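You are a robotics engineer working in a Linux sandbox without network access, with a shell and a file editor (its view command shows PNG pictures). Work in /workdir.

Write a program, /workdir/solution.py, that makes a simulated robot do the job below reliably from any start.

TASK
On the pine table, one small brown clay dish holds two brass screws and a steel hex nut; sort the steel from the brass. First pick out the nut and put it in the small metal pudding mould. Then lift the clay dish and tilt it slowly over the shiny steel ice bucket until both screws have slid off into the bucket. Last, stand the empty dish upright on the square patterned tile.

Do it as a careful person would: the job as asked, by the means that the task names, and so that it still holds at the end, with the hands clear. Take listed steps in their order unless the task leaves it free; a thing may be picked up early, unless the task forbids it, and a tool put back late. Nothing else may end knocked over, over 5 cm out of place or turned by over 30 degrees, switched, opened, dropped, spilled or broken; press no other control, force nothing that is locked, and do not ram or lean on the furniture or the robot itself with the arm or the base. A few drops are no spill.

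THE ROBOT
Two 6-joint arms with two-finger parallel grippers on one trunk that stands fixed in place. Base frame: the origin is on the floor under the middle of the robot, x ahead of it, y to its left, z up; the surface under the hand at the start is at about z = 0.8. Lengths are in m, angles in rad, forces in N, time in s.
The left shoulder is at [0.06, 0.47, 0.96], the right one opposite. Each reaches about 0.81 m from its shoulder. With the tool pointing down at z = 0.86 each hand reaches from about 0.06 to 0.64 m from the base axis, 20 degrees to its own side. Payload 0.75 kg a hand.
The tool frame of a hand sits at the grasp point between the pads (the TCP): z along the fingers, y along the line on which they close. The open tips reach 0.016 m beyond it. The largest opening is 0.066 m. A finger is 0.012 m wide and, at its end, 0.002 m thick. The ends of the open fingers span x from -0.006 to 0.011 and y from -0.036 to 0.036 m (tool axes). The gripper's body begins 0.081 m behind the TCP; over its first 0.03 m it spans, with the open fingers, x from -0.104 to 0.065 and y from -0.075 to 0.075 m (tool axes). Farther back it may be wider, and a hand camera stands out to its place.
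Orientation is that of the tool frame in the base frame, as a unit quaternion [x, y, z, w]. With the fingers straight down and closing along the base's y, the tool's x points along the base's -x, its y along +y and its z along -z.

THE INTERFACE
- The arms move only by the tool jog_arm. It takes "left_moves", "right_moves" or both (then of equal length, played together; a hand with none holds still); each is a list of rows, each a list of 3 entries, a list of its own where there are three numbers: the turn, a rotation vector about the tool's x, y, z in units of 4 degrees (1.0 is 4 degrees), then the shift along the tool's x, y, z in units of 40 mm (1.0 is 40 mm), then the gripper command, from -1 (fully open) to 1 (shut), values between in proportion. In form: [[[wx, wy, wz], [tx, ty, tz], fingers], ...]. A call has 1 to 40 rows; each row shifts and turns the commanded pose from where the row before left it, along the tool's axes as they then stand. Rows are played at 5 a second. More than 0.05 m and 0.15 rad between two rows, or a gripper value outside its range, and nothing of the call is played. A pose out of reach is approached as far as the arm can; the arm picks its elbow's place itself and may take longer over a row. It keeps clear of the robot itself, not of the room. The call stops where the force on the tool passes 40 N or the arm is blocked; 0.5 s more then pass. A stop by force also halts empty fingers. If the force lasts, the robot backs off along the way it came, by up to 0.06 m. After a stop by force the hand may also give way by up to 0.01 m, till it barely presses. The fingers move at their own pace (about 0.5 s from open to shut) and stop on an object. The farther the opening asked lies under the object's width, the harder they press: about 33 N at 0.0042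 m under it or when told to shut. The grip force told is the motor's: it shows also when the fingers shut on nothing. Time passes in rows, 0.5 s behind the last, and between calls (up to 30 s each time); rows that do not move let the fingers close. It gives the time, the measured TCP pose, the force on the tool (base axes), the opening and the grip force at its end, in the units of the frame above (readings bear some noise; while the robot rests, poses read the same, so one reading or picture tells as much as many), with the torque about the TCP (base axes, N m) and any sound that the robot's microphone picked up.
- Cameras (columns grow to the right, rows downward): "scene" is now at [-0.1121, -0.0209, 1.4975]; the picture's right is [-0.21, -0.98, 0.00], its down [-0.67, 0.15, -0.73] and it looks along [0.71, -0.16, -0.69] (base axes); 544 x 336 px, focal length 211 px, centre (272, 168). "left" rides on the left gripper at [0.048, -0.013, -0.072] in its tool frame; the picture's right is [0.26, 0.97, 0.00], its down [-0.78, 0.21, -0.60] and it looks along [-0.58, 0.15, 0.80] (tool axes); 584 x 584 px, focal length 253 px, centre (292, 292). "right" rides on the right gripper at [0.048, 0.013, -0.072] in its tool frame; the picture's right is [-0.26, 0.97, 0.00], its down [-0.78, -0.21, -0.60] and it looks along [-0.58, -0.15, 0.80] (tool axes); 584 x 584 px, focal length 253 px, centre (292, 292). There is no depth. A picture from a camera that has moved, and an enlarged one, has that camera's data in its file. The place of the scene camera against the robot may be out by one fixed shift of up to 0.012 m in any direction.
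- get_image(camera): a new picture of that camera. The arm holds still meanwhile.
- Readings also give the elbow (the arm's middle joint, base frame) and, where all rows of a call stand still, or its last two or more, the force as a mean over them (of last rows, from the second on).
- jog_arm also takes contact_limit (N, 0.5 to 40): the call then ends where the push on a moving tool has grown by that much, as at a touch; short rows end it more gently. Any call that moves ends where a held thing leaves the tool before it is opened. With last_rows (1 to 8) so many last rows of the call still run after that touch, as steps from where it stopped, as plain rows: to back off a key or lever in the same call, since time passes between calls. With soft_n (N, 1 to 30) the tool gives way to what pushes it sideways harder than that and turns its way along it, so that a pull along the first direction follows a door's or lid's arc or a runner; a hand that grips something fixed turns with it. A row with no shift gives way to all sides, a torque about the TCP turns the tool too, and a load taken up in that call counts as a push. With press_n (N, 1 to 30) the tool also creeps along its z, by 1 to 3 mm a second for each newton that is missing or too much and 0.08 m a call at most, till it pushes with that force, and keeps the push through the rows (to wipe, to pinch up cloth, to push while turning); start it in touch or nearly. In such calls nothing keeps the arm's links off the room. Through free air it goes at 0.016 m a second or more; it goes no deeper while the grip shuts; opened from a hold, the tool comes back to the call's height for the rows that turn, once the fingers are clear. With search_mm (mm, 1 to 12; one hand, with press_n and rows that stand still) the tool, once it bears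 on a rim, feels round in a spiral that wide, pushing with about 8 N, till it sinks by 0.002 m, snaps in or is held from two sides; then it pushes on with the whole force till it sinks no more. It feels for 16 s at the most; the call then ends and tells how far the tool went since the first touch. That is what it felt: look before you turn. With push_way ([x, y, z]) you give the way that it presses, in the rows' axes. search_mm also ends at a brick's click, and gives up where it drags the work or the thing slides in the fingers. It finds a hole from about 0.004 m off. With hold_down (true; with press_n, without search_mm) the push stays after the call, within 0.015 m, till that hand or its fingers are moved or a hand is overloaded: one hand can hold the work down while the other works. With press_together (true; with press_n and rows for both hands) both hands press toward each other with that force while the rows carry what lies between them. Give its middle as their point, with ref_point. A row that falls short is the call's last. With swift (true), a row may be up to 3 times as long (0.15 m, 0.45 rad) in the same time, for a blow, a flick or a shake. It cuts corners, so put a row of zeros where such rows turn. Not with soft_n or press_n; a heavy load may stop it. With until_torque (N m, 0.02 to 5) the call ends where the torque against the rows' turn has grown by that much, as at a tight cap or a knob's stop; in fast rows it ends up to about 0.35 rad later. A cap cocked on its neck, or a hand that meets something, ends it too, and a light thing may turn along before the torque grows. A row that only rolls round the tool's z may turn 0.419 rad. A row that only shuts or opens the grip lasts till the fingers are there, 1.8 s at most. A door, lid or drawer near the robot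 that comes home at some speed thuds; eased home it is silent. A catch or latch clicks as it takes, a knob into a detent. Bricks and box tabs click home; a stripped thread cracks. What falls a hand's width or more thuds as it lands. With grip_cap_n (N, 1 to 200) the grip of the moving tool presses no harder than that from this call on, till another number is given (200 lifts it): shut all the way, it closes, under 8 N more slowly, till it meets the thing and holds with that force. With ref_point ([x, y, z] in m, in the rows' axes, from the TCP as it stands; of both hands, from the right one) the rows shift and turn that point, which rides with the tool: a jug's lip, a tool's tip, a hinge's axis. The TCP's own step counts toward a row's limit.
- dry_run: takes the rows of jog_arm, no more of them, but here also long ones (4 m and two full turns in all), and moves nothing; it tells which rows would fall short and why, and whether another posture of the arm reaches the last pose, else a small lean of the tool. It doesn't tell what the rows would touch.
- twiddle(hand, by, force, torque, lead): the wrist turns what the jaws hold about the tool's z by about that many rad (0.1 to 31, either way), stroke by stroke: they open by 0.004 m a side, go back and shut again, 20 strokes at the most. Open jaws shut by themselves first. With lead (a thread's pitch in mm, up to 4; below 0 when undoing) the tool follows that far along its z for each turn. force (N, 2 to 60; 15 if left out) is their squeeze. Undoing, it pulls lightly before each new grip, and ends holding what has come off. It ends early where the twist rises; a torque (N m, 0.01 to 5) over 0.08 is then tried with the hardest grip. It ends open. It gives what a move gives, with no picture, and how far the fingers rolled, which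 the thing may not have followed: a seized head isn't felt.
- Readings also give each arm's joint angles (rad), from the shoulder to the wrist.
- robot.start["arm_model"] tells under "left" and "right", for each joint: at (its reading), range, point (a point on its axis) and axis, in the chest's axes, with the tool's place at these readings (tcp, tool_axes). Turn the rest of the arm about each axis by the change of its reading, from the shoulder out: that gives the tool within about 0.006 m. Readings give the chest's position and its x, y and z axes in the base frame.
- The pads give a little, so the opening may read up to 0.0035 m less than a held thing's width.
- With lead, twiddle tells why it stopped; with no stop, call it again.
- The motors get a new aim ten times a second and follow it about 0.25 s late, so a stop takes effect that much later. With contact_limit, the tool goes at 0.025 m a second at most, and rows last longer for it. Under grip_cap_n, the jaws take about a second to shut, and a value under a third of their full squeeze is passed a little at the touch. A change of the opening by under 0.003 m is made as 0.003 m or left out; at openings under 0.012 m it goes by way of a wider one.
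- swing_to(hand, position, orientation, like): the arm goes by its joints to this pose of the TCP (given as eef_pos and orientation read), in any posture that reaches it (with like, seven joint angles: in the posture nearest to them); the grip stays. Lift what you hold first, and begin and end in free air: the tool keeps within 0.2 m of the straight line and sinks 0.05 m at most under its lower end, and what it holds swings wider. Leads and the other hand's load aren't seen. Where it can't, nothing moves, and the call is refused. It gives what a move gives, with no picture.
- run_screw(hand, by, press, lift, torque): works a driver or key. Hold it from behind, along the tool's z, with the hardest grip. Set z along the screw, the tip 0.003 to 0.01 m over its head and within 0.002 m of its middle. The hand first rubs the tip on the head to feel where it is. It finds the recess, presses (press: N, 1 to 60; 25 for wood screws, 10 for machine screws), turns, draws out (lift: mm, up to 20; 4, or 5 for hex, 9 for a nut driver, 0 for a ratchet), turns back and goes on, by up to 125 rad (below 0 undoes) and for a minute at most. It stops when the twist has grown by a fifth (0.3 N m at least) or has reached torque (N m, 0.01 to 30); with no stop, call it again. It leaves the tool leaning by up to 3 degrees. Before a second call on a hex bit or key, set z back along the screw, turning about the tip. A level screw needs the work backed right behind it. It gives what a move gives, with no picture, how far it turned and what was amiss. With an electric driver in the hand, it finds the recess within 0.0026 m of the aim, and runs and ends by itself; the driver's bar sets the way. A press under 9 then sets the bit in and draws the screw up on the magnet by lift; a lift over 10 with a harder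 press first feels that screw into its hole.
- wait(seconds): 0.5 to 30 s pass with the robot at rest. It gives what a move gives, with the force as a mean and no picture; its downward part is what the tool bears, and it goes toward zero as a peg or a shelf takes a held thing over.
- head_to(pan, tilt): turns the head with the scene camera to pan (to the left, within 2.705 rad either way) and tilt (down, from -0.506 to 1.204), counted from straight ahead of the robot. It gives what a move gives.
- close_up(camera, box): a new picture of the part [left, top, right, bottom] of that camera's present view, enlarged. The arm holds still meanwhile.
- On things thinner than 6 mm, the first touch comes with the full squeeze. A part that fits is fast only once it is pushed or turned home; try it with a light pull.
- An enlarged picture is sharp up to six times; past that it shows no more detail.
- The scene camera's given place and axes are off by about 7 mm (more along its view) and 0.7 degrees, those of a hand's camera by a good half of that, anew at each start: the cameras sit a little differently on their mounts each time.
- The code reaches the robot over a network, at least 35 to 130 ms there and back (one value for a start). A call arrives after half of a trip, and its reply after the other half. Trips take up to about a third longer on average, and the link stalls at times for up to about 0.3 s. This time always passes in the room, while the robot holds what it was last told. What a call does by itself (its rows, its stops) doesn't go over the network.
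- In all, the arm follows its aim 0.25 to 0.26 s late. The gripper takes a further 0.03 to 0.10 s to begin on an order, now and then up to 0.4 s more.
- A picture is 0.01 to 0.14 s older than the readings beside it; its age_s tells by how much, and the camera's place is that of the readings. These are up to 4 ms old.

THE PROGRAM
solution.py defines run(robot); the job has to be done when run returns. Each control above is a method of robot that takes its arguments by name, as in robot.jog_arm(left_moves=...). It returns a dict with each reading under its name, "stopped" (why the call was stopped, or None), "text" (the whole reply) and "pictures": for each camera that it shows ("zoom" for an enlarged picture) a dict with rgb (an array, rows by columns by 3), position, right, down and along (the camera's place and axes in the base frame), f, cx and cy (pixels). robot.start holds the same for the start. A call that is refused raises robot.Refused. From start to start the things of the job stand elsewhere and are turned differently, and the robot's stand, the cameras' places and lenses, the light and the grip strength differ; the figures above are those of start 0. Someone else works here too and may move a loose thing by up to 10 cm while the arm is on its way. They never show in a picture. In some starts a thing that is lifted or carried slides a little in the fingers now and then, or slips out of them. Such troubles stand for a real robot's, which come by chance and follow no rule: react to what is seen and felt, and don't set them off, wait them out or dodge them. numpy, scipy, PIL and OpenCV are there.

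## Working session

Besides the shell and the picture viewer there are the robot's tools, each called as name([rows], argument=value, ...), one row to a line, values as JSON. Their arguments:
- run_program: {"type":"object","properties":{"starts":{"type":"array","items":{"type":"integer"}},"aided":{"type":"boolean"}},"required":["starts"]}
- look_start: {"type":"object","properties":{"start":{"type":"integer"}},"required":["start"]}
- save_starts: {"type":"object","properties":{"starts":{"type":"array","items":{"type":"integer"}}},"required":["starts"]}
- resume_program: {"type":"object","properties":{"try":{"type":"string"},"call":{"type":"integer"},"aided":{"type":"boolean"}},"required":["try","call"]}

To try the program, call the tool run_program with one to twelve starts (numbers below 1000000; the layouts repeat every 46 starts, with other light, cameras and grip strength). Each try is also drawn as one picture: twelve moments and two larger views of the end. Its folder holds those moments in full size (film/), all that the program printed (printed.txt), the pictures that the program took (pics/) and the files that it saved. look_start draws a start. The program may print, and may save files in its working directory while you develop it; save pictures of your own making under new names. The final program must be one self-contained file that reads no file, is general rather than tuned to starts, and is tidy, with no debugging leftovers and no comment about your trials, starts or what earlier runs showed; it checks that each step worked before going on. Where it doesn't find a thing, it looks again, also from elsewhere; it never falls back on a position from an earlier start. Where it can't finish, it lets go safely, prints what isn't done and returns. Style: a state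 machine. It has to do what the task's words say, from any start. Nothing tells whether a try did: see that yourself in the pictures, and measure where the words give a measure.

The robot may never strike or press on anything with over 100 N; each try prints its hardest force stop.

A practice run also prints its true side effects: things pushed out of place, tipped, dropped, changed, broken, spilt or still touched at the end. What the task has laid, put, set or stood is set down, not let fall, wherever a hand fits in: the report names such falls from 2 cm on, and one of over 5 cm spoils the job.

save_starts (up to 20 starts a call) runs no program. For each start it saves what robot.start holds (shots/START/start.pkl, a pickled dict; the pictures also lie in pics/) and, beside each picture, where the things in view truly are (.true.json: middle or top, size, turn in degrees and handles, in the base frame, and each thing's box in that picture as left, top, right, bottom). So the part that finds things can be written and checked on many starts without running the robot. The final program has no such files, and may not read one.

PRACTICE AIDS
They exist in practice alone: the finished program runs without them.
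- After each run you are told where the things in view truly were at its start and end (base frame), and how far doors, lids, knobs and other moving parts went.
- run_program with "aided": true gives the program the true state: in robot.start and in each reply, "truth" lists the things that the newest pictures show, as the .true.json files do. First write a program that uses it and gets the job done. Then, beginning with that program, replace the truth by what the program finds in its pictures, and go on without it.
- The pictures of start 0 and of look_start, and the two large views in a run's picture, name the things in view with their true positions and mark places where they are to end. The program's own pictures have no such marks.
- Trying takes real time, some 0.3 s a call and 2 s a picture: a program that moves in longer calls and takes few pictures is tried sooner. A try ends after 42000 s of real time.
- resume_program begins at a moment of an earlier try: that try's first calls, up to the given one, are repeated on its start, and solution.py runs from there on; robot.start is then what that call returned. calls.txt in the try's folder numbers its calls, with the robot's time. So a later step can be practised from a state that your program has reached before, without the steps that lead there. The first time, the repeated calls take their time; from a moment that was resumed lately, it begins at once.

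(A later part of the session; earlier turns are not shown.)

```bash
cd /workdir && sed -n 520,960p solution.py
```

```text
def likeliest(view, kind, places):
    """The three places, well apart, at which a thing of this kind seems most likely to stand."""
    scores = score(view, kind, places)
    for _ in range(3):
        place = places[np.argmax(scores)]
        yield place
        scores[length(places - place) < 0.06] = -1


def locate(view, kind, places):
    """Where among these places a thing of this kind stands, or None."""
    scores = score(view, kind, places)
    if scores.max() < LEAST_SCORE[kind]:
        return None
    place = places[np.argmax(scores)]
    place = places[(scores > 0.9 * scores.max()) & (level(places - place) < 0.02)].mean(0)
    if kind in ("tile", "bucket"):
        return place
    body = silhouette(kind)
    fits = [fit_outlines(view, lambda s: [s + body], [telling_image(view, kind)], start, [0.02] * 3, (10, 6, 4, 3))
            for start in place + np.outer([0, -0.04, 0.04], view.eye - place)]
    state, share = max(fits, key=lambda each: each[1])
    middle = body[:, 2].mean() * UP
    return view.crossing(state + middle, place[2] + middle[2]) - middle if share > 0.5 else None


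def align(view, kind, expected, radius):
    """Fits the dish or the mould in a hand's view and straightens the view by it.  Returns its place, or None."""
    def fit(start, shapes, images, spans):
        return fit_outlines(view, lambda s: [s[:3] + shape @ turn(s[3:]).T for shape in shapes], images, start,
                            [0.02, 0.02, 0.01, 0.05, 0.05, 1e-5], spans)

    shape, image = silhouette(kind), telling_image(view, kind)
    places = places_round(expected, radius, radius / 10, (-0.008, 0, 0.008))
    likeliest = places[np.argmax(score(view, kind, places))]
    fits = [fit(np.r_[start, 0, 0, 0], [shape], [image], (*wide, 24, 16, 10, 6, 4, 3))
            for start, wide in ((expected, ()), (expected, (60, 40)), (likeliest, ()))]
    state, share = max(fits, key=lambda each: each[1])
    if kind == "dish":
        mouth = view.project(state[:3] + ring(0.051, SHAPES[kind].height) @ turn(state[3:]).T).astype(np.int32)
        inside = cv2.fillConvexPoly(np.full_like(image, np.nan), cv2.convexHull(mouth), 1) * -view.yellow
        state, share = fit(state, [shape, ring(0.046, DISH_FLOOR)], [image, inside], (10, 6, 4, 3))
    if share < 0.5:
        return None
    view.straighten(turn(state[3:]))
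    return view.tip + (state[:3] - view.tip) @ turn(state[3:])


def finger_body(gap, sign, backs, pad=0.0):
    """Corners of a stretch of one finger, from the tip in tool axes."""
    back, front, outer = combinations(backs, [0, 1], [0, 1])
    x = np.where(front, 0.006 + 0.2 * back + pad, -0.004 - 0.34 * back - pad)
    y = gap / 2 + np.where(outer, 0.0015 + 0.44 * back + pad, 0.093 * back - pad)
    return np.stack([x, sign * y, pad - back], -1)


def camera_error(view, pose, gap):
    """By how much, in tool axes, the fingers show shifted in their own camera; None if they can't be made out."""
    tip, axes = pose
    dark = 1 - np.exp(view.light / 2)
    shifts = places_round(np.zeros(3), 0.014, 0.001)
    ends = [finger_body(gap, sign, [0, 0.02]) @ axes.T for sign in (-1, 1)]
    shift = shifts[np.argmax(sum(likeness(view, end, dark, tip + shifts @ axes.T) for end in ends))]
    view.seen[:] = 0
    for end in ends:
        centre = view.project(tip + axes @ shift + end[:4].mean(0))
        cv2.circle(view.seen, tuple(centre.astype(int).tolist()), int(0.28 * view.focal), 1, -1)
    fingers = [finger_body(gap, sign, [0, 0.04]) for sign in (-1, 1)]
    shift, share = fit_outlines(view, lambda s: [tip + (finger + s) @ axes.T for finger in fingers], [dark] * 2,
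                                shift, [0.005] * 3, (10, 6, 4, 3))
    return shift if share > 0.6 else None


def level_grid(centre, radius, step=0.001):
    offsets = np.arange(-radius, radius + step / 2, step)
    return centre + np.stack([*np.meshgrid(offsets, offsets, indexing="ij"), np.zeros((len(offsets),) * 2)], -1)


def shrunk(mask, cells):
    return cv2.erode(mask.astype(np.uint8), np.ones((cells, cells), np.uint8)) > 0


def resemblance(view, earlier, kind, place):
    """How well what the arms and the dish leave in sight of a thing matches an earlier view (NaN if too little)."""
    height, radius = SHAPES[kind].height, level(silhouette(kind)).max()
    cells = level_grid(place + height / 2 * UP, radius + height * 0.7)
    free, details = view.covers(place, radius, height, cells), []
    enough = 0.12 * free.sum()
    for each in (view, earlier):
        hiding = np.maximum(each.grey * (each.light < -0.3), each.clay * (kind != "dish"))
        free &= shrunk(shrunk(each.at(hiding, cells) > 0.5, 6) == 0, 20)
        light = each.at(each.light, cells)
        details.append(cv2.GaussianBlur(light, (0, 0), 1.5) - cv2.GaussianBlur(light, (0, 0), 4))
    return np.corrcoef(details[0][free], details[1][free])[0, 1] if free.sum() > enough else np.nan


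def hexagon(angle):
    return NUT_WIDTH / np.sqrt(3) * heading(angle + degrees(30, 330, 60))


def find_nut(view, ground, radius, depth_doubt=1e-5):
    """The nut, if it lies flat near this point of the ground; the ground's height is known within depth_doubt."""
    step = 0.0007
    places = level_grid(ground + NUT_HEIGHT * UP, radius + 0.014, step)
    flat = view.at(view.white * view.seen, places)
    x, y = np.meshgrid(*[np.arange(-20, 21) * step] * 2, indexing="ij")
    angles, scores = degrees(0, 55, 5), []
    for angle in angles:
        across = np.abs(np.stack([x, y, 0 * x], -1) @ heading(angle + degrees(0, 120, 60)).T).max(-1)
        face, rim, hole = (across < 0.008) & (across > 0.005), (across > 0.0092) & (across < 0.012), across < 0.003
        pattern = face / face.sum() - rim / rim.sum() - 0.5 * hole / hole.sum()
        scores.append(cv2.filter2D(flat, -1, pattern.astype(np.float32), borderType=cv2.BORDER_CONSTANT))
    best = np.unravel_index(np.argmax(scores), np.shape(scores))
    if np.max(scores) < 0.38:
        return None
    state = fit_outlines(view, lambda s: [s[:3] + hexagon(s[3])], [view.white],
                         np.r_[places[best[1:]], angles[best[0]]], [0.01, 0.01, depth_doubt, 0.2], (5, 4, 3))[0]
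    return Part("nut", state[:3] - NUT_HEIGHT * UP, state[3] + np.pi / 6)


def patches(cells, image, edge, core, most=480):
    """The points of each small patch, no mere line, in which the image passes one level and partly a higher one."""
    mask = cv2.morphologyEx((image > edge).astype(np.uint8), cv2.MORPH_OPEN, np.ones((3, 3), np.uint8))
    labels = cv2.connectedComponents(cv2.dilate(mask, np.ones((4, 4), np.uint8)))[1] * mask
    sizes, cores = (np.bincount(labels.ravel(), weights.ravel()) for weights in (mask, mask * (image > core)))
    return [cells[labels == label] for label in np.flatnonzero((sizes > 60) & (sizes < most) & (cores > 0.1 * sizes))]


def metal(view, cells):
    """How much each cell of a millimetre grid looks like steel, and like a thin piece of brass."""
    yellow = cv2.GaussianBlur(view.at(view.yellow, cells), (0, 0), 0.8)
    return np.array([view.at(view.grey * (view.light > -0.6), cells),
                     cv2.morphologyEx(yellow, cv2.MORPH_TOPHAT, np.ones((13, 13), np.uint8))])


def loose_parts(view, cells, bare, least_brass, before=0.0):
    """The nuts and screws, however they lie, on those cells that should be bare, less what was there before."""
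    steel, brass = (metal(view, cells) - before) * (bare & shrunk(view.at(view.seen, cells) > 0.99, 7))
    found = [("nut", points) for points in patches(cells, steel, 0.5, 0.8)]
    found += [("screw", points) for points in patches(cells, brass, 0.1, least_brass)]
    parts = []
    for kind, points in found:
        axes = np.linalg.svd(points[:, :2] - points[:, :2].mean(0), full_matrices=False)[2]
        short, long = np.sort(np.ptp(points[:, :2] @ axes.T, axis=0))
        centre = points.mean(0)
        shaped = short > 0.0055 and (long < 0.03 if kind == "nut" else 0.017 < long < 0.075)
        if shaped and bareness(view, centre[None], 0.035)[0] > 0.5:
            litter = np.vstack([points[:0], *[other for _, other in found if other is not points]])
            parts.append(Part(kind, centre - 0.003 * UP, bearing(axes[1]), litter=litter))
    return parts


def floor_in_sight(view, kind, place):
    """A millimetre grid just over a vessel's floor, and which of its cells the camera sees through the mouth."""
    shape = SHAPES[kind]
    cells = level_grid(place + (shape.floor + 0.003) * UP, shape.hollow[1])
    through = level(view.crossing(cells, place[2] + shape.height) - place) < shape.hollow[1] - 0.001
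    return cells, through & (level(cells - place) < shape.hollow[0] + 0.003) & (view.at(view.seen, cells) > 0.99)


def find_brass(view, dish):
    """Points, a millimetre apart, that brass covers in the dish."""
    cells, in_sight = floor_in_sight(view, "dish", dish)
    hue = view.at(view.hue, cells)
    clay = np.percentile(view.at(view.hue, dish + np.vstack([ring(0.047, 0.012), ring(0.05, 0.022)])), 88)
    brass = in_sight & (hue > clay + 0.09) & (view.at(view.yellow, cells) > 0.45)
    labels = cv2.connectedComponents(cv2.dilate(brass.astype(np.uint8), np.ones((2, 2), np.uint8)))[1] * brass
    return cells[brass & (np.bincount(labels.ravel())[labels] >= 20)]


def holds_nut(view, mould):
    """Whether the mould's floor has a small spot that is darker than all round it, as a nut's hole is."""
    cells, in_sight = floor_in_sight(view, "mould", mould)
    pits = cv2.morphologyEx(view.at(view.light, cells), cv2.MORPH_BLACKHAT, np.ones((13, 13), np.uint8))
    pits *= shrunk(in_sight, 5) & (level(cells - mould) < 0.02)
    return (pits > 0.25).sum() >= 20


def screws_in(view, bucket):
    """How many screws show in the bucket: as thin marks on its bright floor, or as brass that leans on its wall."""
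    rim, places = silhouette("bucket"), places_round(bucket, 0.06, 0.004)
    place = places[np.argmax(likeness(view, rim, view.grey, places))]
    place = fit_outlines(view, lambda s: [s + rim], [view.grey], place, [0.02, 0.02, 0.01], (16, 10, 6, 4))[0]
    cells = level_grid(place + SHAPES["bucket"].floor * UP, 0.07)
    radius, brass = level(cells - place), metal(view, cells)[1]
    dark = cv2.morphologyEx(view.at(view.light, cells), cv2.MORPH_BLACKHAT, np.ones((11, 11), np.uint8)) > 0.25
    marks = (dark | (brass > 0.2)) & (radius < 0.039)
    tinted = marks & (brass > 0.07)
    lying = patches(cells, (marks & ~shrunk(~tinted, 11)) * (1 + tinted), 0, 1, 5 * SCREW_AREA)
    on_wall = cells[(brass > 0.3) & (radius < 0.056)]
    for points in lying:  # the wall mirrors what lies near it
        on_wall = on_wall[cKDTree(points).query(on_wall)[0] > 0.025]
    return sum(1 + (len(points) > 1.5 * SCREW_AREA) for points in lying) + (len(on_wall) > 0.3 * SCREW_AREA)


def stands_on_tile(view, first, things):
    """Whether the dish stands where the tile was last seen, with no more than the tile's corners showing."""
    cells = level_grid(things["dish"], 0.11)
    showing = (view.at(np.maximum(view.grey, view.blue), cells) > 0.5) & (level(cells - things["dish"]) > 0.08)
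    showing &= shrunk(first.at(first.wood, cells) > 0.5, 7) & view.clear_of(without(things, "tile"), cells)
    return level(things["dish"] - things["tile"]) < 0.015 and showing.sum() < 100


def table_front(view, beyond):
    """How near the table's top reaches, going towards the robot from this distance."""
    x, y = np.meshgrid(np.arange(beyond, 0.1, -0.004), np.arange(-0.3, 0.3, 0.01), indexing="ij")
    light = view.at(view.light, np.stack([x, y, np.full_like(x, TABLE_Z)], -1))
    dark = np.median(light, 1) < np.median(light[:5]) - 0.2
    return x[np.argmax(np.convolve(np.r_[dark, [True] * 3], np.ones(3), "valid") == 3) - 1, 0]


def bareness(view, spots, radius, movable=None):
    """The share of plain table round each spot; what lies under the movable things counts as table."""
    points = spots[:, None] + np.vstack([ring(radius * share, 0.0, 16) for share in (0.4, 0.7, 1.0)])
    return np.maximum(view.at(view.wood, points), view.under(movable or {}, points)).mean(1)


def hand_view(picture, pose, gap, error, lean):
    view = View(picture)
    view.tip, view.eye = pose[0], view.eye - pose[1] @ error
    for sign in (-1, 1):
        view.hide(pose[0] + finger_body(gap, sign, [0, 0.065], 0.0012) @ pose[1].T)
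        view.hide(pose[0] + finger_body(gap, sign, [0.055, 0.08], 0.002) @ pose[1].T)
    view.straighten(lean)
    return view


# ---------------------------------------------------------------- planning

JOINT_LOW = np.array([-2.6, -1.7, 0.1, -2.8, 0.3, -2.7])
JOINT_HIGH = np.array([2.6, 1.17, 3.0, 2.8, 2.1, 2.7])
EASY_STRETCH, LONGEST_STRETCH = 0.57, 0.592  # from the shoulder to the wrist
NUT_GAP, RIM_GAP = 0.027, 0.026
WALL_LEAN = np.radians(14)
YAWS = degrees(0, 350, 10)
TILTS = degrees(0, 120, 15)
HAND_OVER_COST = 4.0
EDGE_ROOM = 0.1  # a load is best kept this far in from the table's front
CLEAR_Z = 0.965  # a hand at this height passes over all the things


@dataclass
class Choice:
    """A way to do one step; an infinite cost says that there is none."""
    cost: float
    arm: Arm = None
    pose: tuple = None
    details: tuple = None


def cheapest(choices):
    return min(choices, key=lambda choice: choice.cost, default=Choice(np.inf))


def without(things, *kinds):
    return {kind: place for kind, place in things.items() if kind not in kinds}


def excess(value, free, scale):
    return (np.maximum(value - free, 0) / scale) ** 2


def finger_points(gap, backs):
    """The outer corners of both fingers at these distances behind the tip, in tool axes."""
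    back, front, sign = combinations(backs, [0, 1], [-1, 1])
    x = np.where(front, 0.006 + 0.2 * back, -0.004 - 0.34 * back)
    return np.stack([x, sign * (gap / 2 + 0.0015 + 0.43 * back), -back], -1)


def body_balls(arm, q, gap, hold=None):
    """Centres and radii of balls that stand for hand, forearm and a held dish."""
    fingers = finger_points(gap, [0.0, 0.006, 0.013, 0.022, 0.033, 0.047, 0.065])
    balls = [[*point, 0.0] for point in fingers]
    balls += [[x, y, -0.11, 0.018] for x in (-0.02, 0.012) for y in (-0.06, -0.02, 0.02, 0.06)]
    balls += [[0.05, 0, -0.102, 0.025], [-0.06, 0, -0.125, 0.03], [-0.09, 0, -0.125, 0.03], [0, 0, -0.16, 0.04]]
    if hold is not None:
        shell = np.vstack([ring(0.012, 0.0, 3), ring(0.03, 0.0, 8), ring(0.051, 0.0, 12), ring(0.06, 0.03, 16)])
        balls += [[*point, 0.0] for point in (shell - hold[0]) @ hold[1]]
    balls = np.array(balls)
    tip, axes = arm.pose_at(q)
    wrist = tip - apply(axes, WRIST_TO_TIP)
    forearm = wrist[..., None, :] + np.linspace(0, 1, 6)[:, None] * (elbow_of(arm.side, q) - wrist)[..., None, :]
    centres = np.concatenate([tip[..., None, :] + balls[:, :3] @ inverse(axes), forearm], -2)
    return centres, np.r_[balls[:, 3], np.full(6, 0.04)]


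def clearance(balls, things):
    """The least room between the balls and the things, which are round and may be hollow."""
    centres, radii = balls
    least = np.full(centres.shape[:-2], 1.0)
    for kind, place in things.items():
        shape, offset = SHAPES[kind], centres - place
        r, z = length(offset[..., :2]), offset[..., 2]
        room = np.hypot(np.maximum(r - shape.reach, 0), np.maximum(z - shape.height, 0))
        room += np.minimum(np.maximum(r - shape.reach, z - shape.height), 0)
        if shape.hollow:
            room = np.maximum(room, np.interp(z, [0, shape.height], shape.hollow) - r)
        least = np.minimum(least, (room - radii).min(-1))
    return least


def posture_cost(q, stretch):
    cost = excess(stretch, 0.53, 0.035) + excess(stretch, 0.575, 0.007)
    cost += excess(-q[..., 4], -0.65, 0.3) + excess(q[..., 4], 1.9, 0.3) + excess(np.abs(q[..., 5]), 1.2, 1.5)
    folded = (np.abs(q[..., 5]) > 2.0) & (q[..., 4] > 1.3)
    barred = (stretch > LONGEST_STRETCH) | (q < JOINT_LOW).any(-1) | (q > JOINT_HIGH).any(-1) | folded
    return np.where(barred, np.inf, cost)


def pose_cost(arm, pose, gap, things, margin=0.008):
    """How awkward these poses are for the arm, and how near they bring it to the things and the table."""
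    q, stretch = arm.joints(pose)
    cost = posture_cost(q, stretch)
    able = np.isfinite(cost)
    centres, radii = body_balls(arm, q[able], gap)
    headroom = (centres[..., radii > 0, 2] - radii[radii > 0]).min(-1) - TABLE_Z
    room = np.minimum(clearance((centres, radii), things), headroom)
    cost[able] += np.where(room < margin, np.inf, excess(-room, -0.03, 0.015))
    return cost


def litter_room(pose, points, litter):
    """The least level distance from these tool points to small loose things."""
    if not len(litter):
        return np.full(pose[0].shape[:-1], 1.0)
    placed = pose[0][..., None, :] + points @ inverse(pose[1])
    return cKDTree(litter[:, :2]).query(placed[..., :2])[0].min(-1)


def pitched(yaw, pitch):
    """Tool axes with the fingers down and closing across the yaw, the wrist leaning back by the pitch."""
    return about(2, yaw) @ about(1, np.pi - pitch)


def park_pose(arm, yaw=0.0):
    return np.array([0.3, SHOULDER[arm.side][1], 1.15]), pitched(yaw, 0.0)


def lookouts(arm):
    """Poses from which the hand's camera overlooks the arm's half of the table."""
    side = np.sign(SHOULDER[arm.side][1])
    return [(np.array([0.42, side * y, 1.05]), pitched(0.0, 0.15)) for y in (0.38, 0.14)]


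def best_pose(arm, cost, pose, *details):
    best = np.unravel_index(np.argmin(cost), cost.shape)
    return Choice(cost[best], arm, (pose[0][best], pose[1][best]), tuple(detail[best] for detail in details))


def waiting_pose(arm, things):
    """A pose out of the scene camera's way but over the table, with the load turned about the vertical only."""
    x, yaw = combinations(np.arange(0.38, 0.57, 0.03), degrees(-45, 45, 15))
    tips = np.stack([x, np.full_like(x, 0.9 * SHOULDER[arm.side][1]), np.full_like(x, CLEAR_Z)], -1)
    pose = tips, about(2, yaw - arm.q[0]) @ arm.pose[1]
    return best_pose(arm, pose_cost(arm, pose, arm.gap, things) + length(arm.joints(pose)[0] - arm.q), pose).pose


def peer_down(arm, place, things):
    """A pose that has the hand's camera over a place and looking at it between the open fingers."""
    spin, pitch, back = combinations(YAWS, degrees(0, 50, 5), [0.0, 0.02, 0.04, 0.06])
    yaw = bearing(place - SHOULDER[arm.side])
    axes = pitched(yaw, pitch) @ about(2, spin)
    tip = (place - back[:, None] * heading(yaw) - axes @ arm.eye) * [1, 1, 0] + CLEAR_Z * UP
    sight, wanted = place - tip - axes @ arm.eye, axes @ ([0.012, 0.0, 0.0] - arm.eye)
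    askew = np.arccos((sight * wanted).sum(1) / length(sight) / length(wanted))
    cost = pose_cost(arm, (tip, axes), FULL_GAP, things) + excess(askew, 0.08, 0.06) + (back / 0.03) ** 2
    return best_pose(arm, cost, (tip, axes))


def pinch(arm, part, things, like=None, shunned=()):
    """A grip on a small part, with the finger ends on the ground beside it."""
    yaw, pitch, ahead, aside = combinations(degrees(0, 354, 6), degrees(-20, 45, 5),
                                            [0, 0.002, 0.004, 0.006], [-0.002, 0, 0.002])
    period = np.pi / 3 if part.kind == "nut" else np.pi
    skew = (yaw + period / 2) % period - period / 2
    yaw = yaw + part.across + np.pi / 2
    axes = pitched(yaw, pitch)
    tip = part.place + ahead[:, None] * heading(yaw) + aside[:, None] * axes[..., 1]
    tip = tip + 0.005 * np.abs(np.sin(pitch))[:, None] * UP
    cost = pose_cost(arm, (tip, axes), NUT_GAP, without(things, "dish") if part.in_dish else things, 0.002)
    cost += (pitch / 0.5) ** 2 + (skew / 0.4) ** 2
    cost += 100 * np.abs(aside) + ((ahead - 0.009 * np.sin(pitch)) / 0.003) ** 2
    if part.in_dish:
        room = clearance(body_balls(arm, arm.joints((tip, axes))[0], NUT_GAP), {"dish": things["dish"]})
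        cost += np.where(room < 0.001, np.inf, excess(-room, -0.008, 0.004))
    sweep = np.vstack([finger_points(gap, [0.0, 0.004]) for gap in (NUT_GAP - 0.007, NUT_GAP)])
    cost += excess(-litter_room((tip, axes), np.vstack([sweep, sweep * [0, 1, 1]]), part.litter), -0.005, 0.002)
    if like is not None:
        cost += length(turn_of(axes @ like.T)) ** 2
    for failed in shunned:
        cost += 3 * np.exp(-(length(turn_of(axes @ failed.T)) / 0.3) ** 2)
    return best_pose(arm, cost, (tip, axes))


def drop_in(arm, vessel, things):
    """A pose inside the mould or the dish that leaves room to open, and from which a small part comes down gently."""
    yaw, pitch, height, shift = combinations(YAWS, degrees(0, 30, 5), [0.01, 0.0135, 0.017], np.arange(5) * 0.004)
    tip = things[vessel] + (SHAPES[vessel].floor + height)[:, None] * UP + shift[:, None] * heading(yaw)
    pose = tip, pitched(yaw, pitch)
    cost = pose_cost(arm, pose, 0.022, without(things, vessel)) + (pitch / 0.5) ** 2 + (height / 0.012) ** 2
    room = clearance(body_balls(arm, arm.joints(pose)[0], 0.022), {vessel: things[vessel]})
    cost += np.where(room < 0.003, np.inf, excess(-room, -0.008, 0.0025))
    return best_pose(arm, cost, pose)


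def rim_holds(arm):
    """Tool poses in the dish's frame that pinch its wall, and how much each is disliked."""
    pitch, flip = combinations(np.radians([-45, -37, -28, -19, -10, 0, 10, 19, 28, 37, 45]), [1, -1])
    wall = about(1, WALL_LEAN)
    axes = wall @ about(0, pitch) @ pitched(flip * np.pi / 2, 0.0)
    tip = np.array([0.0537, 0.0, 0.023]) + axes[..., 2] * (0.013 / np.cos(pitch))[:, None]
    tip[:, 2] += 0.002 * ramp(np.abs(pitch), 0.45, 0.8)
    in_view = (axes[:, 0, 1] < 0) == (arm.side == "left")
    return facing(tip, axes), (pitch / 0.35) ** 2 + np.where(in_view, 0.0, 1.0)


def holding(hold, place, frame):
    """The tool pose that has a dish, held in this way, at this place and in these axes."""
    return place + apply(frame, hold[0]), frame @ hold[1]


def held_place(hold, pose):
    """Where the thing is that a tool in this pose holds in this way."""
    return pose[0] - pose[1] @ hold[1].T @ hold[0]


def facing(tip, axes):
    """A hold on the dish, turned about the dish's axis so that the grip lies on its x axis."""
    back = about(2, -bearing(tip))
    return apply(back, tip), back @ axes


def stand_costs(arm, holds, place, things, litter=()):
    """Costs and poses, by hold and yaw, for a hand that holds a thing standing at this place."""
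    pose = holding((holds[0][..., None, :], holds[1][..., None, :, :]), place, about(2, YAWS))
    tips = np.vstack([finger_points(RIM_GAP, [0.0, 0.006]), [[0, 0, 0]]])
    return pose_cost(arm, pose, RIM_GAP, things) + excess(-litter_room(pose, tips, litter), -0.006, 0.004), pose


def rim_grip(arm, things, litter, onward, like=None):
```

```bash
cd /workdir && sed -n 960,1370p solution.py
```

```text
def rim_grip(arm, things, litter, onward, like=None):
    """A grip on the dish's wall; onward tells for each hold what the rest of the way would cost."""
    cost, pose = stand_costs(arm, rim_holds(arm)[0], things["dish"], without(things, "dish"), things["dish"] + litter)
    cost = cost + onward[:, None]
    if like is not None:
        cost += length(turn_of((pose[1] @ like.T).reshape(-1, 3, 3))).reshape(cost.shape) ** 2
    return best_pose(arm, cost, pose)


def goal_costs(arm, goal, things):
    """The holds that the arm can take on what is bound for this goal, and the cost of bringing it there with each."""
    if goal in ("mould", "dish"):
        pitch = degrees(0, 40, 10)
        return (np.zeros((len(pitch), 3)), pitched(0.0, pitch)), (pitch / 0.5) ** 2 + drop_in(arm, goal, things).cost
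    holds, dislike = rim_holds(arm)
    if goal == "bucket":
        return holds, dislike + [pour(arm, hold, things).cost for hold in zip(*holds)]
    return holds, dislike + stand_costs(arm, holds, on_tile(things), without(things, "dish", "tile"))[0].min(1)


def on_tile(things):
    return things["tile"] + SHAPES["tile"].height * UP


def free_spots(things, radius, front):
    """Places between the two arms where the table has room for a thing of this radius, and how cramped each is."""
    x, y = combinations(np.arange(front + radius, 0.62, 0.02), np.arange(-0.24, 0.25, 0.02))
    spots = np.stack([x, y, np.full_like(x, TABLE_Z)], -1)
    room = np.min([level(spots - place) - SHAPES[kind].reach - radius for kind, place in things.items()], 0)
    kept = room >= min(0.012, room.max())
    cramped = excess(-room, -0.06, 0.025) + excess(front + EDGE_ROOM, x, 0.022)
    return spots[kept], np.where(room < 0.012, np.inf, cramped)[kept]


def pour_poses(arm, hold, bucket, lip, way, slack, tilt):
    """Tool poses that tip the dish towards the bearing `way` over the spot of its rim at the angle `lip`."""
    lip, way, slack, tilt = np.broadcast_arrays(lip, way, slack, tilt)
    frame = about(2, way) @ about(1, tilt) @ about(2, -lip)
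    edge = bucket + (SHAPES["bucket"].height + 0.02) * UP - 0.012 * heading(way)
    edge = edge + np.maximum(0.033 * np.cos(tilt) - 0.006 * np.sin(tilt), 0)[..., None] * UP
    edge = edge + 0.008 * np.maximum(np.cos(tilt), 0)[..., None] * UP
    early = np.clip(1 - tilt / np.radians(65), 0, 1)
    edge = edge + (slack * early)[..., None] * heading(bearing(SHOULDER[arm.side] - bucket))
    return holding(hold, edge - apply(frame, 0.057 * heading(lip) + 0.033 * UP), frame)


def pour(arm, hold, things):
    lip, way, slack = combinations(degrees(110, 250, 17.5), degrees(0, 345, 15), [0.0, 0.035, 0.07])
    pose = pour_poses(arm, hold, things["bucket"], lip[:, None], way[:, None], slack[:, None], TILTS)
    q, stretch = arm.joints(pose)
    able = np.isfinite(posture_cost(q, stretch)).all(1) & (np.abs(np.diff(q, axis=1)).max((1, 2)) < 0.7)
    cost = np.full(len(lip), np.inf)
    cost[able] = pose_cost(arm, (pose[0][able], pose[1][able]), 0.005, without(things, "dish"), 0.012).max(1)
    cost += ((lip - np.pi) / 1.5) ** 2 + (slack / 0.1) ** 2
    return best_pose(arm, cost, (pose[0][:, 0], pose[1][:, 0]), lip, way, slack)


def raised(arm, q, height):
    """Postures with the tip brought up to this height, drawn in where the arm is too short."""
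    tip, axes = forward(arm.side, q)
    wrist = tip - apply(axes, WRIST_TO_TIP) - SHOULDER[arm.side]
    z = wrist[..., 2] + np.maximum(height - tip[..., 2], 0)
    share = np.minimum(1, np.sqrt(np.maximum(np.maximum(length(wrist), 0.56) ** 2 - z ** 2, 0.01)) / level(wrist))
    wrist = wrist * [1, 1, 0] * share[..., None] + z[..., None] * UP
    return joints_for(arm.side, SHOULDER[arm.side] + wrist + apply(axes, WRIST_TO_TIP), axes)[0]


def way_out(arm, q, things):
    """The posture, moved aside by as little as lets a held dish rise without catching on a thing beside it."""
    def rooms(postures):
        balls = body_balls(arm, postures, arm.gap, arm.hold)
        return np.array([clearance(balls, {kind: place}) for kind, place in things.items()])

    def room_to_rise(postures):
        return rooms(raised(arm, postures[..., None, :], np.linspace(TABLE_Z + 0.04, CLEAR_Z, 8))).min((0, -1))

    if arm.load != "dish" or room_to_rise(q) > 0.01:
        return q
    tip, axes = forward(arm.side, q)
    shifts = places_round(np.zeros(3), 0.09, 0.01, (0.0, 0.025))
    aside, stretch = joints_for(arm.side, tip + shifts[:, None] * np.linspace(0, 1, 8)[:, None], axes)
    room = rooms(aside)
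    squeeze = (np.minimum(room[..., :1], 0.006) - room).max((0, -1))
    cost = (length(shifts) / 0.04) ** 2 + excess(squeeze, 0.0, 0.001)
    cost += excess(-room_to_rise(aside[:, -1]), -0.014, 0.003)
    cost += excess(stretch[:, -1], max(stretch[0, 0], EASY_STRETCH), 0.006)
    return aside[np.argmin(cost), -1]


def leg(arm, start, end):
    """Postures from one to another; a held dish is kept as level as it is at the two ends."""
    step = 0.02 if arm.load == "dish" else 0.035
    tips, axes = forward(arm.side, np.array([start, end]))
    count = int(1.2 * max(length(tips[1] - tips[0]) / step, np.abs(end - start).max() / (4 * step))) + 1
    share = np.arange(1, count + 1)[:, None] / count
    share = (share + (1 - np.cos(np.pi * share)) / 2) / 2
    q = start + (end - start) * share
    if arm.load != "dish":
        return q
    normals = axes @ arm.hold[1][2]
    tip, axes = forward(arm.side, q)
    wanted = normals[0] + (normals[1] - normals[0]) * share
    righted = swing(axes @ arm.hold[1][2], wanted / length(wanted)[:, None]) @ axes
    return joints_for(arm.side, tip + apply(righted - axes, WRIST_TO_TIP), righted)[0]


def through(arm, *stops):
    """Postures that lead from the first of these through all the others."""
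    return np.vstack([stops[0], *[leg(arm, a, b) for a, b in zip(stops, stops[1:]) if np.abs(b - a).max() > 0.001]])


def route(arm, goal, things):
    """Postures that lead to the goal pose: straight if that is clear, else over the top."""
    here, there = arm.q, arm.joints(goal)[0]
    start, end = way_out(arm, here, things), way_out(arm, there, things)
    least = clearance(body_balls(arm, np.array([start, end]), arm.gap, arm.dish_hold), things).min() - 0.002
    ends = forward(arm.side, np.array([start, end]))[0]
    ways = []
    for height in [0.0, *np.arange(ends[:, 2].min() + 0.02, 1.12, 0.02)]:
        stops = [start, raised(arm, start, height), raised(arm, end, height), end]
        path = through(arm, *stops)
        centres, radii = body_balls(arm, path, arm.gap, arm.dish_hold)
        lowest = (centres[..., 2] - radii).min(-1)
        smooth = np.abs(np.diff(path, axis=0)).max(initial=0) < 0.4 and np.abs(path[:, 5]).max() < 2.95
        if smooth and lowest.min() > min(lowest[0], lowest[-1], TABLE_Z + 0.04) - 0.003:
            room = clearance((centres, radii), things)
            wanted = np.minimum(least + 0.4 * level(forward(arm.side, path)[0][:, None] - ends).min(1), 0.025)
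            if (room > wanted).all():
                return through(arm, here, *stops, there)
            if room.min() >= min(least, 0.004):
                ways.append((round((room - wanted).min() / 0.003), stops))
    if not ways:
        raise Setback(f"there is no clear way for the {arm.side} arm")
    return through(arm, here, *max(ways, key=lambda way: way[0])[1], there)


def way_up(arm, things):
    """Postures that take the hand and its load up, clear of all the things."""
    free = way_out(arm, arm.q, things)
    heights = np.arange(forward(arm.side, free)[0][2], CLEAR_Z, 0.012) + 0.012
    return np.vstack([through(arm, arm.q, free), raised(arm, free, heights)])


def stand_off(arm, target, axes, things):
    """A pose well clear of everything, from which the hand's camera sees the target."""
    back = target - 0.11 * axes[:, 2]
    for height in max(back[2], TABLE_Z + 0.14) + np.arange(0, 0.11, 0.02):
        pose = at_height(back, height), axes
        if clearance(body_balls(arm, arm.joints(pose)[0], NUT_GAP), things) > 0.03:
            break
    return within_reach(arm, pose)


def within_reach(arm, pose, longest=EASY_STRETCH):
    """The pose, drawn in towards the shoulder if it would stretch the arm too far."""
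    wrist = (pose[0] - arm.lean @ pose[1] @ WRIST_TO_TIP - SHOULDER[arm.side]) * [1, 1, 0]
    return pose[0] - wrist / length(wrist) * 1.15 * max(arm.joints(pose)[1] - longest, 0), pose[1]


def withdrawn(arm, pose, shift):
    """The pose, shifted, and drawn in as far as keeps a long arm from stretching any further."""
    return within_reach(arm, (pose[0] + shift, pose[1]), np.clip(arm.joints(pose)[1], EASY_STRETCH, LONGEST_STRETCH))


# ---------------------------------------------------------------- the job

HEAD = {"pan": 0.0, "tilt": 0.85}
WORK_AREA = np.stack(combinations(np.arange(0.27, 0.76, 0.006), np.arange(-0.58, 0.58, 0.006), [TABLE_Z]), -1)
SOUND_HOLD, SHALLOW_HOLD = 0.016, 0.022  # heights of the finger ends on the dish's wall
FARTHEST_MOVE = 0.17  # how far from its last place a thing is looked for
MOST_SETBACKS, MOST_REPEATS, MOST_POURS, MOST_STEPS = 14, 5, 4, 120
MISHAPS = (Setback, np.linalg.LinAlgError, cv2.error)  # a picture that cannot be made out is a setback too


class Job:
    """The state machine.  Every state is a method that returns the next state, or None at the end."""

    def __init__(self, robot):
        self.link = Link(robot)
        self.arms = [Arm(self.link, side) for side in SIDES]
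        self.arm = self.arms[0]  # the arm at work
        self.plan = None  # what it is to do next
        self.onward = {}  # for each arm, what the rest of the step costs with each hold on the dish
        self.things = {}  # places as the scene camera sees them
        self.portraits = {}  # scene views of each thing at its place
        self.overview = self.wide = self.first_wide = self.first_things = None
        self.open_places = WORK_AREA  # where the things of the job may stand
        self.part = None  # the nut or stray screw that is to be picked up before the dish
        self.litter = np.zeros((0, 3))  # the brass in the dish, from the dish's place
        self.strips, self.failed_grips, self.passed_over, self.setbacks = [], [], [], []
        self.hand_overs = self.pours = self.counts_due = 0
        self.nut_sorted = self.poured = self.dish_stood = self.screw_lost = False

    def run(self):
        state = self.survey
        for _ in range(MOST_STEPS):
            try:
                state = state()
            except MISHAPS as setback:
                self.report(setback)
                hopeless = len(self.setbacks) >= MOST_SETBACKS or self.setbacks.count(str(setback)) >= MOST_REPEATS
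                state = None if hopeless else self.recover
            if state is None:
                break
        if self.screw_lost or not (self.nut_sorted and self.poured and self.dish_stood):
            self.give_up()

    def report(self, setback):
        self.setbacks.append(str(setback))
        print("Setback:", setback)

    @property
    def cargo(self):
        return self.part.kind if self.part else "dish"

    @property
    def goal(self):
        return {"nut": "mould", "screw": "dish", "dish": "tile" if self.poured else "bucket"}[self.cargo]

    @property
    def looseness(self):
        """How far a held dish has slid out of the fingers, from 0 to 1."""
        return float(ramp(self.arm.hold[0][2], SOUND_HOLD, SHALLOW_HOLD)) if self.arm.load == "dish" else 0.0

    # ------------------------------------------------------------ looking

    def offset(self, arm):
        known = [each.offset for each in (arm, *self.arms) if each.offset is not None]
        return known[0] if known else np.zeros(3)

    def world(self, arm):
        """The things that stand on the table, in this arm's reckoning."""
        return {kind: place + self.offset(arm) for kind, place in self.things.items() if kind != arm.load}

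    def scene_view(self, points=None, show_load=False):
        """The scene camera's picture with the arms masked out, enlarged to frame the given points."""
        if points is None:
            view = self.overview = View(self.link.call("get_image", camera="scene")["pictures"]["scene"])
        else:
            size, pixels = np.array(self.overview.seen.shape[::-1]), self.overview.project(points)
            box = size * np.clip((np.ptp(pixels, axis=0) / size).max(), 1 / 6, 1)
            corner = np.clip((pixels.min(0) + pixels.max(0) - box) / 2, 0, size - box)
            box = np.r_[corner, corner + box].round().astype(int).tolist()
            view = View(self.link.call("close_up", camera="scene", box=box)["pictures"]["zoom"])
        for arm in self.arms:
            centres, radii = body_balls(arm, arm.q, arm.gap, None if show_load else arm.dish_hold)
            view.hide_balls(centres - self.offset(arm), radii + (0.03 if arm.offset is None else 0.015))
        return view

    def hand_view(self, arm):
        picture = self.link.call("get_image", camera=arm.side)["pictures"][arm.side]
        return hand_view(picture, arm.read_pose, arm.gap, arm.camera_error, arm.lean)

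    def look_around(self):
        """Views through the cameras of the empty hands, from one standpoint after another, each with its offset."""
        views = []
        for arm in [arm for arm in self.arms if not arm.load]:
            for pose in lookouts(arm):
                self.travel(arm, pose)
                views.append((self.hand_view(arm), self.offset(arm)))
            self.step_aside(arm)
        return views

    def calibrate(self, arm):
        """Finds the fingers in their own camera, against one piece of table or another."""
        for yaw in (0.0, 0.6, -0.6):
            self.travel(arm, park_pose(arm, yaw))
            picture = self.link.call("get_image", camera=arm.side)["pictures"][arm.side]
            arm.camera_error = camera_error(View(picture), arm.read_pose, arm.gap)
            if arm.camera_error is not None:
                return
        arm.camera_error = np.zeros(3)

    def look_for(self, kind, centre, radius):
        """An enlarged scene view, and where it shows a thing within this radius (or None)."""
        frame = [centre + ring(radius + SHAPES[kind].reach, z, 8) for z in (0, SHAPES[kind].height)]
        view = self.scene_view(np.vstack(frame), show_load=kind == "dish")
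        return view, locate(view, kind, places_round(centre, radius, 0.004))

    def search(self, kind, guesses):
        """Takes a closer look at each of these places till it finds the thing."""
        for guess in guesses:
            view, place = self.look_for(kind, guess, 0.04)
            if place is not None:
                stayed = kind in self.things and length(place - self.things[kind]) < 0.004
                self.portraits[kind] = [view] + (self.portraits[kind][1:] if stayed else [])
                self.things[kind] = place
                return True
        return False

    def find_things(self):
        """Finds all that stands on the table; what the scene camera misses, the hands' cameras look for."""
        if self.overview is None:
            self.link.call("head_to", **HEAD)
            self.scene_view()
        self.wide = self.scene_view(np.vstack([WORK_AREA, WORK_AREA + 0.1 * UP]))
        regions = {kind: self.open_places for kind in without(SHAPES, self.arm.load)}
        for kind in without(self.things, "dish"):
            regions[kind] = self.open_places[level(self.open_places - self.things[kind]) < FARTHEST_MOVE]
        missing = [kind for kind in regions if not self.search(kind, likeliest(self.wide, kind, regions[kind]))]
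        if self.arm.load != "dish" and "dish" not in missing and "tile" in self.things:
            if level(self.things["dish"] - self.things["tile"]) < 0.09:
                top = on_tile(self.things)[2] + 0.02
                self.things["dish"] = self.wide.crossing(self.things["dish"] + 0.02 * UP, top) - 0.02 * UP
                missing = [kind for kind in missing if kind != "tile"]
        views = self.look_around() if missing else []
        for kind in missing:
            seen = [(locate(view, kind, regions[kind] + offset), offset) for view, offset in views]
            guesses = [place - offset for place, offset in seen if place is not None]
            if not guesses and not {"mould": self.nut_sorted, "bucket": self.poured}.get(kind):
                raise Setback(f"the {kind} is not to be found")
            if guesses and not self.search(kind, guesses):
                self.things[kind] = np.median(guesses, 0)
                self.portraits[kind] = [self.look_for(kind, self.things[kind], 0.04)[0]]
        if not self.strips:
            self.portray_table()

    def front(self):
        """How near to the robot a thing may stand on the table."""
        return table_front(self.wide, min(place[0] for place in self.things.values())) + 0.02

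    def strip_view(self, cells):
        return self.scene_view(cells[::100, ::100].reshape(-1, 3))

    def portray_table(self):
        """Notes how the table looks at first, so that its clutter is never taken for a thing of the job."""
        self.first_wide, self.first_things = self.wide, dict(self.things)
        self.open_places = WORK_AREA[bareness(self.wide, WORK_AREA, 0.04, self.things) > 0.6]
        for y in np.arange(-0.48, 0.5, 0.24):
            cells = level_grid(np.array([self.front() + 0.19, y, TABLE_Z + 0.003]), 0.2)[:, 50:-50]
            view = self.strip_view(cells)
            self.strips.append((cells, metal(view, cells), view.clear_of(self.things, cells)))

    def find_strays(self):
        """The nut and the screws that lie loose on the table, the nut first."""
        moved = {kind: place for kind, place in self.first_things.items() if level(self.things[kind] - place) > 0.01}
        parts = []
        for cells, before, known in self.strips:
            view = self.strip_view(cells)
            vacated = view.under(moved, cells)
            bare = (known | vacated) & view.clear_of(self.things, cells)
            parts += loose_parts(view, cells, bare, 0.25, before * ~vacated)
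        parts = [part for part in parts if all(length(part.place - place) > 0.02 for place in self.passed_over)]
        return sorted(parts, key=lambda part: part.kind)

    def confirm(self, *kinds):
        """Makes sure that these things are still where they were."""
        for kind in kinds:
            known = self.things[kind]
            view, place = self.look_for(kind, known, 0.125)
            shift = np.nan if place is None else level(place - known)
            if shift < 0.012:
                continue
            alike = np.fmax.reduce([resemblance(view, earlier, kind, known) for earlier in self.portraits[kind]])
            self.portraits[kind][1:] = [view]
            if alike < 0.3 or (shift > 0.035 and not alike > 0.6):
                raise Setback(f"the {kind} is not where it was")

    def sight(self, kind, radius):
        """Finds a thing with the hand's camera and learns the arm's errors from it.  Returns the straightened view."""
        arm = self.arm
        view, expected = self.hand_view(arm), self.world(arm)[kind]
        place = align(view, kind, expected, radius)
        if place is None or abs(place[2] - expected[2]) > 0.03:
            raise Setback(f"the {arm.side} camera does not find the {kind} standing")
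        if length(place - expected) > (0.05 if arm.offset is None else 0.025):
            self.things[kind] = at_height(place - self.offset(arm), self.things[kind][2])
            if length(place - expected) > radius:
                raise Setback(f"the {kind} is not where it was")
        arm.lean, arm.offset = view.lean, place - self.things[kind]
        return view

    def sight_part(self, part, close):
        """The part as the hand's camera finds it, from close by or from a stand-off."""
        arm = self.arm
        if part.in_dish:
            view = self.sight("dish", 0.012 if close else 0.11)
            dish = self.world(arm)["dish"]
            floor = dish + DISH_FLOOR * UP
            seen = find_nut(view, at_height(part.place, floor[2]), 0.012) if close else find_nut(view, floor, 0.04)
            seen = seen and replace(seen, in_dish=True, litter=find_brass(view, dish))
        else:
            view, radius = self.hand_view(arm), 0.02 if close else 0.05
            seen = part.kind == "nut" and find_nut(view, part.place, radius, 0.008 if close else 1e-5)
            cells = level_grid(part.place + 0.003 * UP, radius + 0.03)
            near = loose_parts(view, cells, view.clear_of(self.world(arm), cells), 0.18)
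            near = [each for each in near if each.kind == part.kind]
            seen = seen or min(near, key=lambda each: length(each.place - part.place), default=None)
            if not seen and not close:
                self.passed_over.append(self.part.place)
        if not seen:
            raise Setback(f"the {arm.side} camera does not find the {part.kind}")
        return seen

    def sight_load(self):
        """Learns from the scene camera's view of the held dish by how much the arm is off in this posture."""
        arm = self.arm
        reckoned = held_place(arm.hold, arm.pose)
        place = self.look_for("dish", reckoned - arm.offset, 0.035)[1]
        if place is not None:
            arm.offset = reckoned - place

    def check_hold(self):
        """Measures how the dish now sits in the fingers, and looks whether there is brass in it."""
        arm = self.arm
        view = self.hand_view(arm)
        view.straighten(swing(UP, arm.pose[1] @ arm.hold[1][2]))
        place = align(view, "dish", held_place(arm.hold, (view.tip, view.lean.T @ arm.read_pose[1])), 0.012)
        if place is not None:
            arm.hold = facing(view.tip - place, view.lean.T @ arm.read_pose[1])
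            self.note_brass(find_brass(view, place))
```

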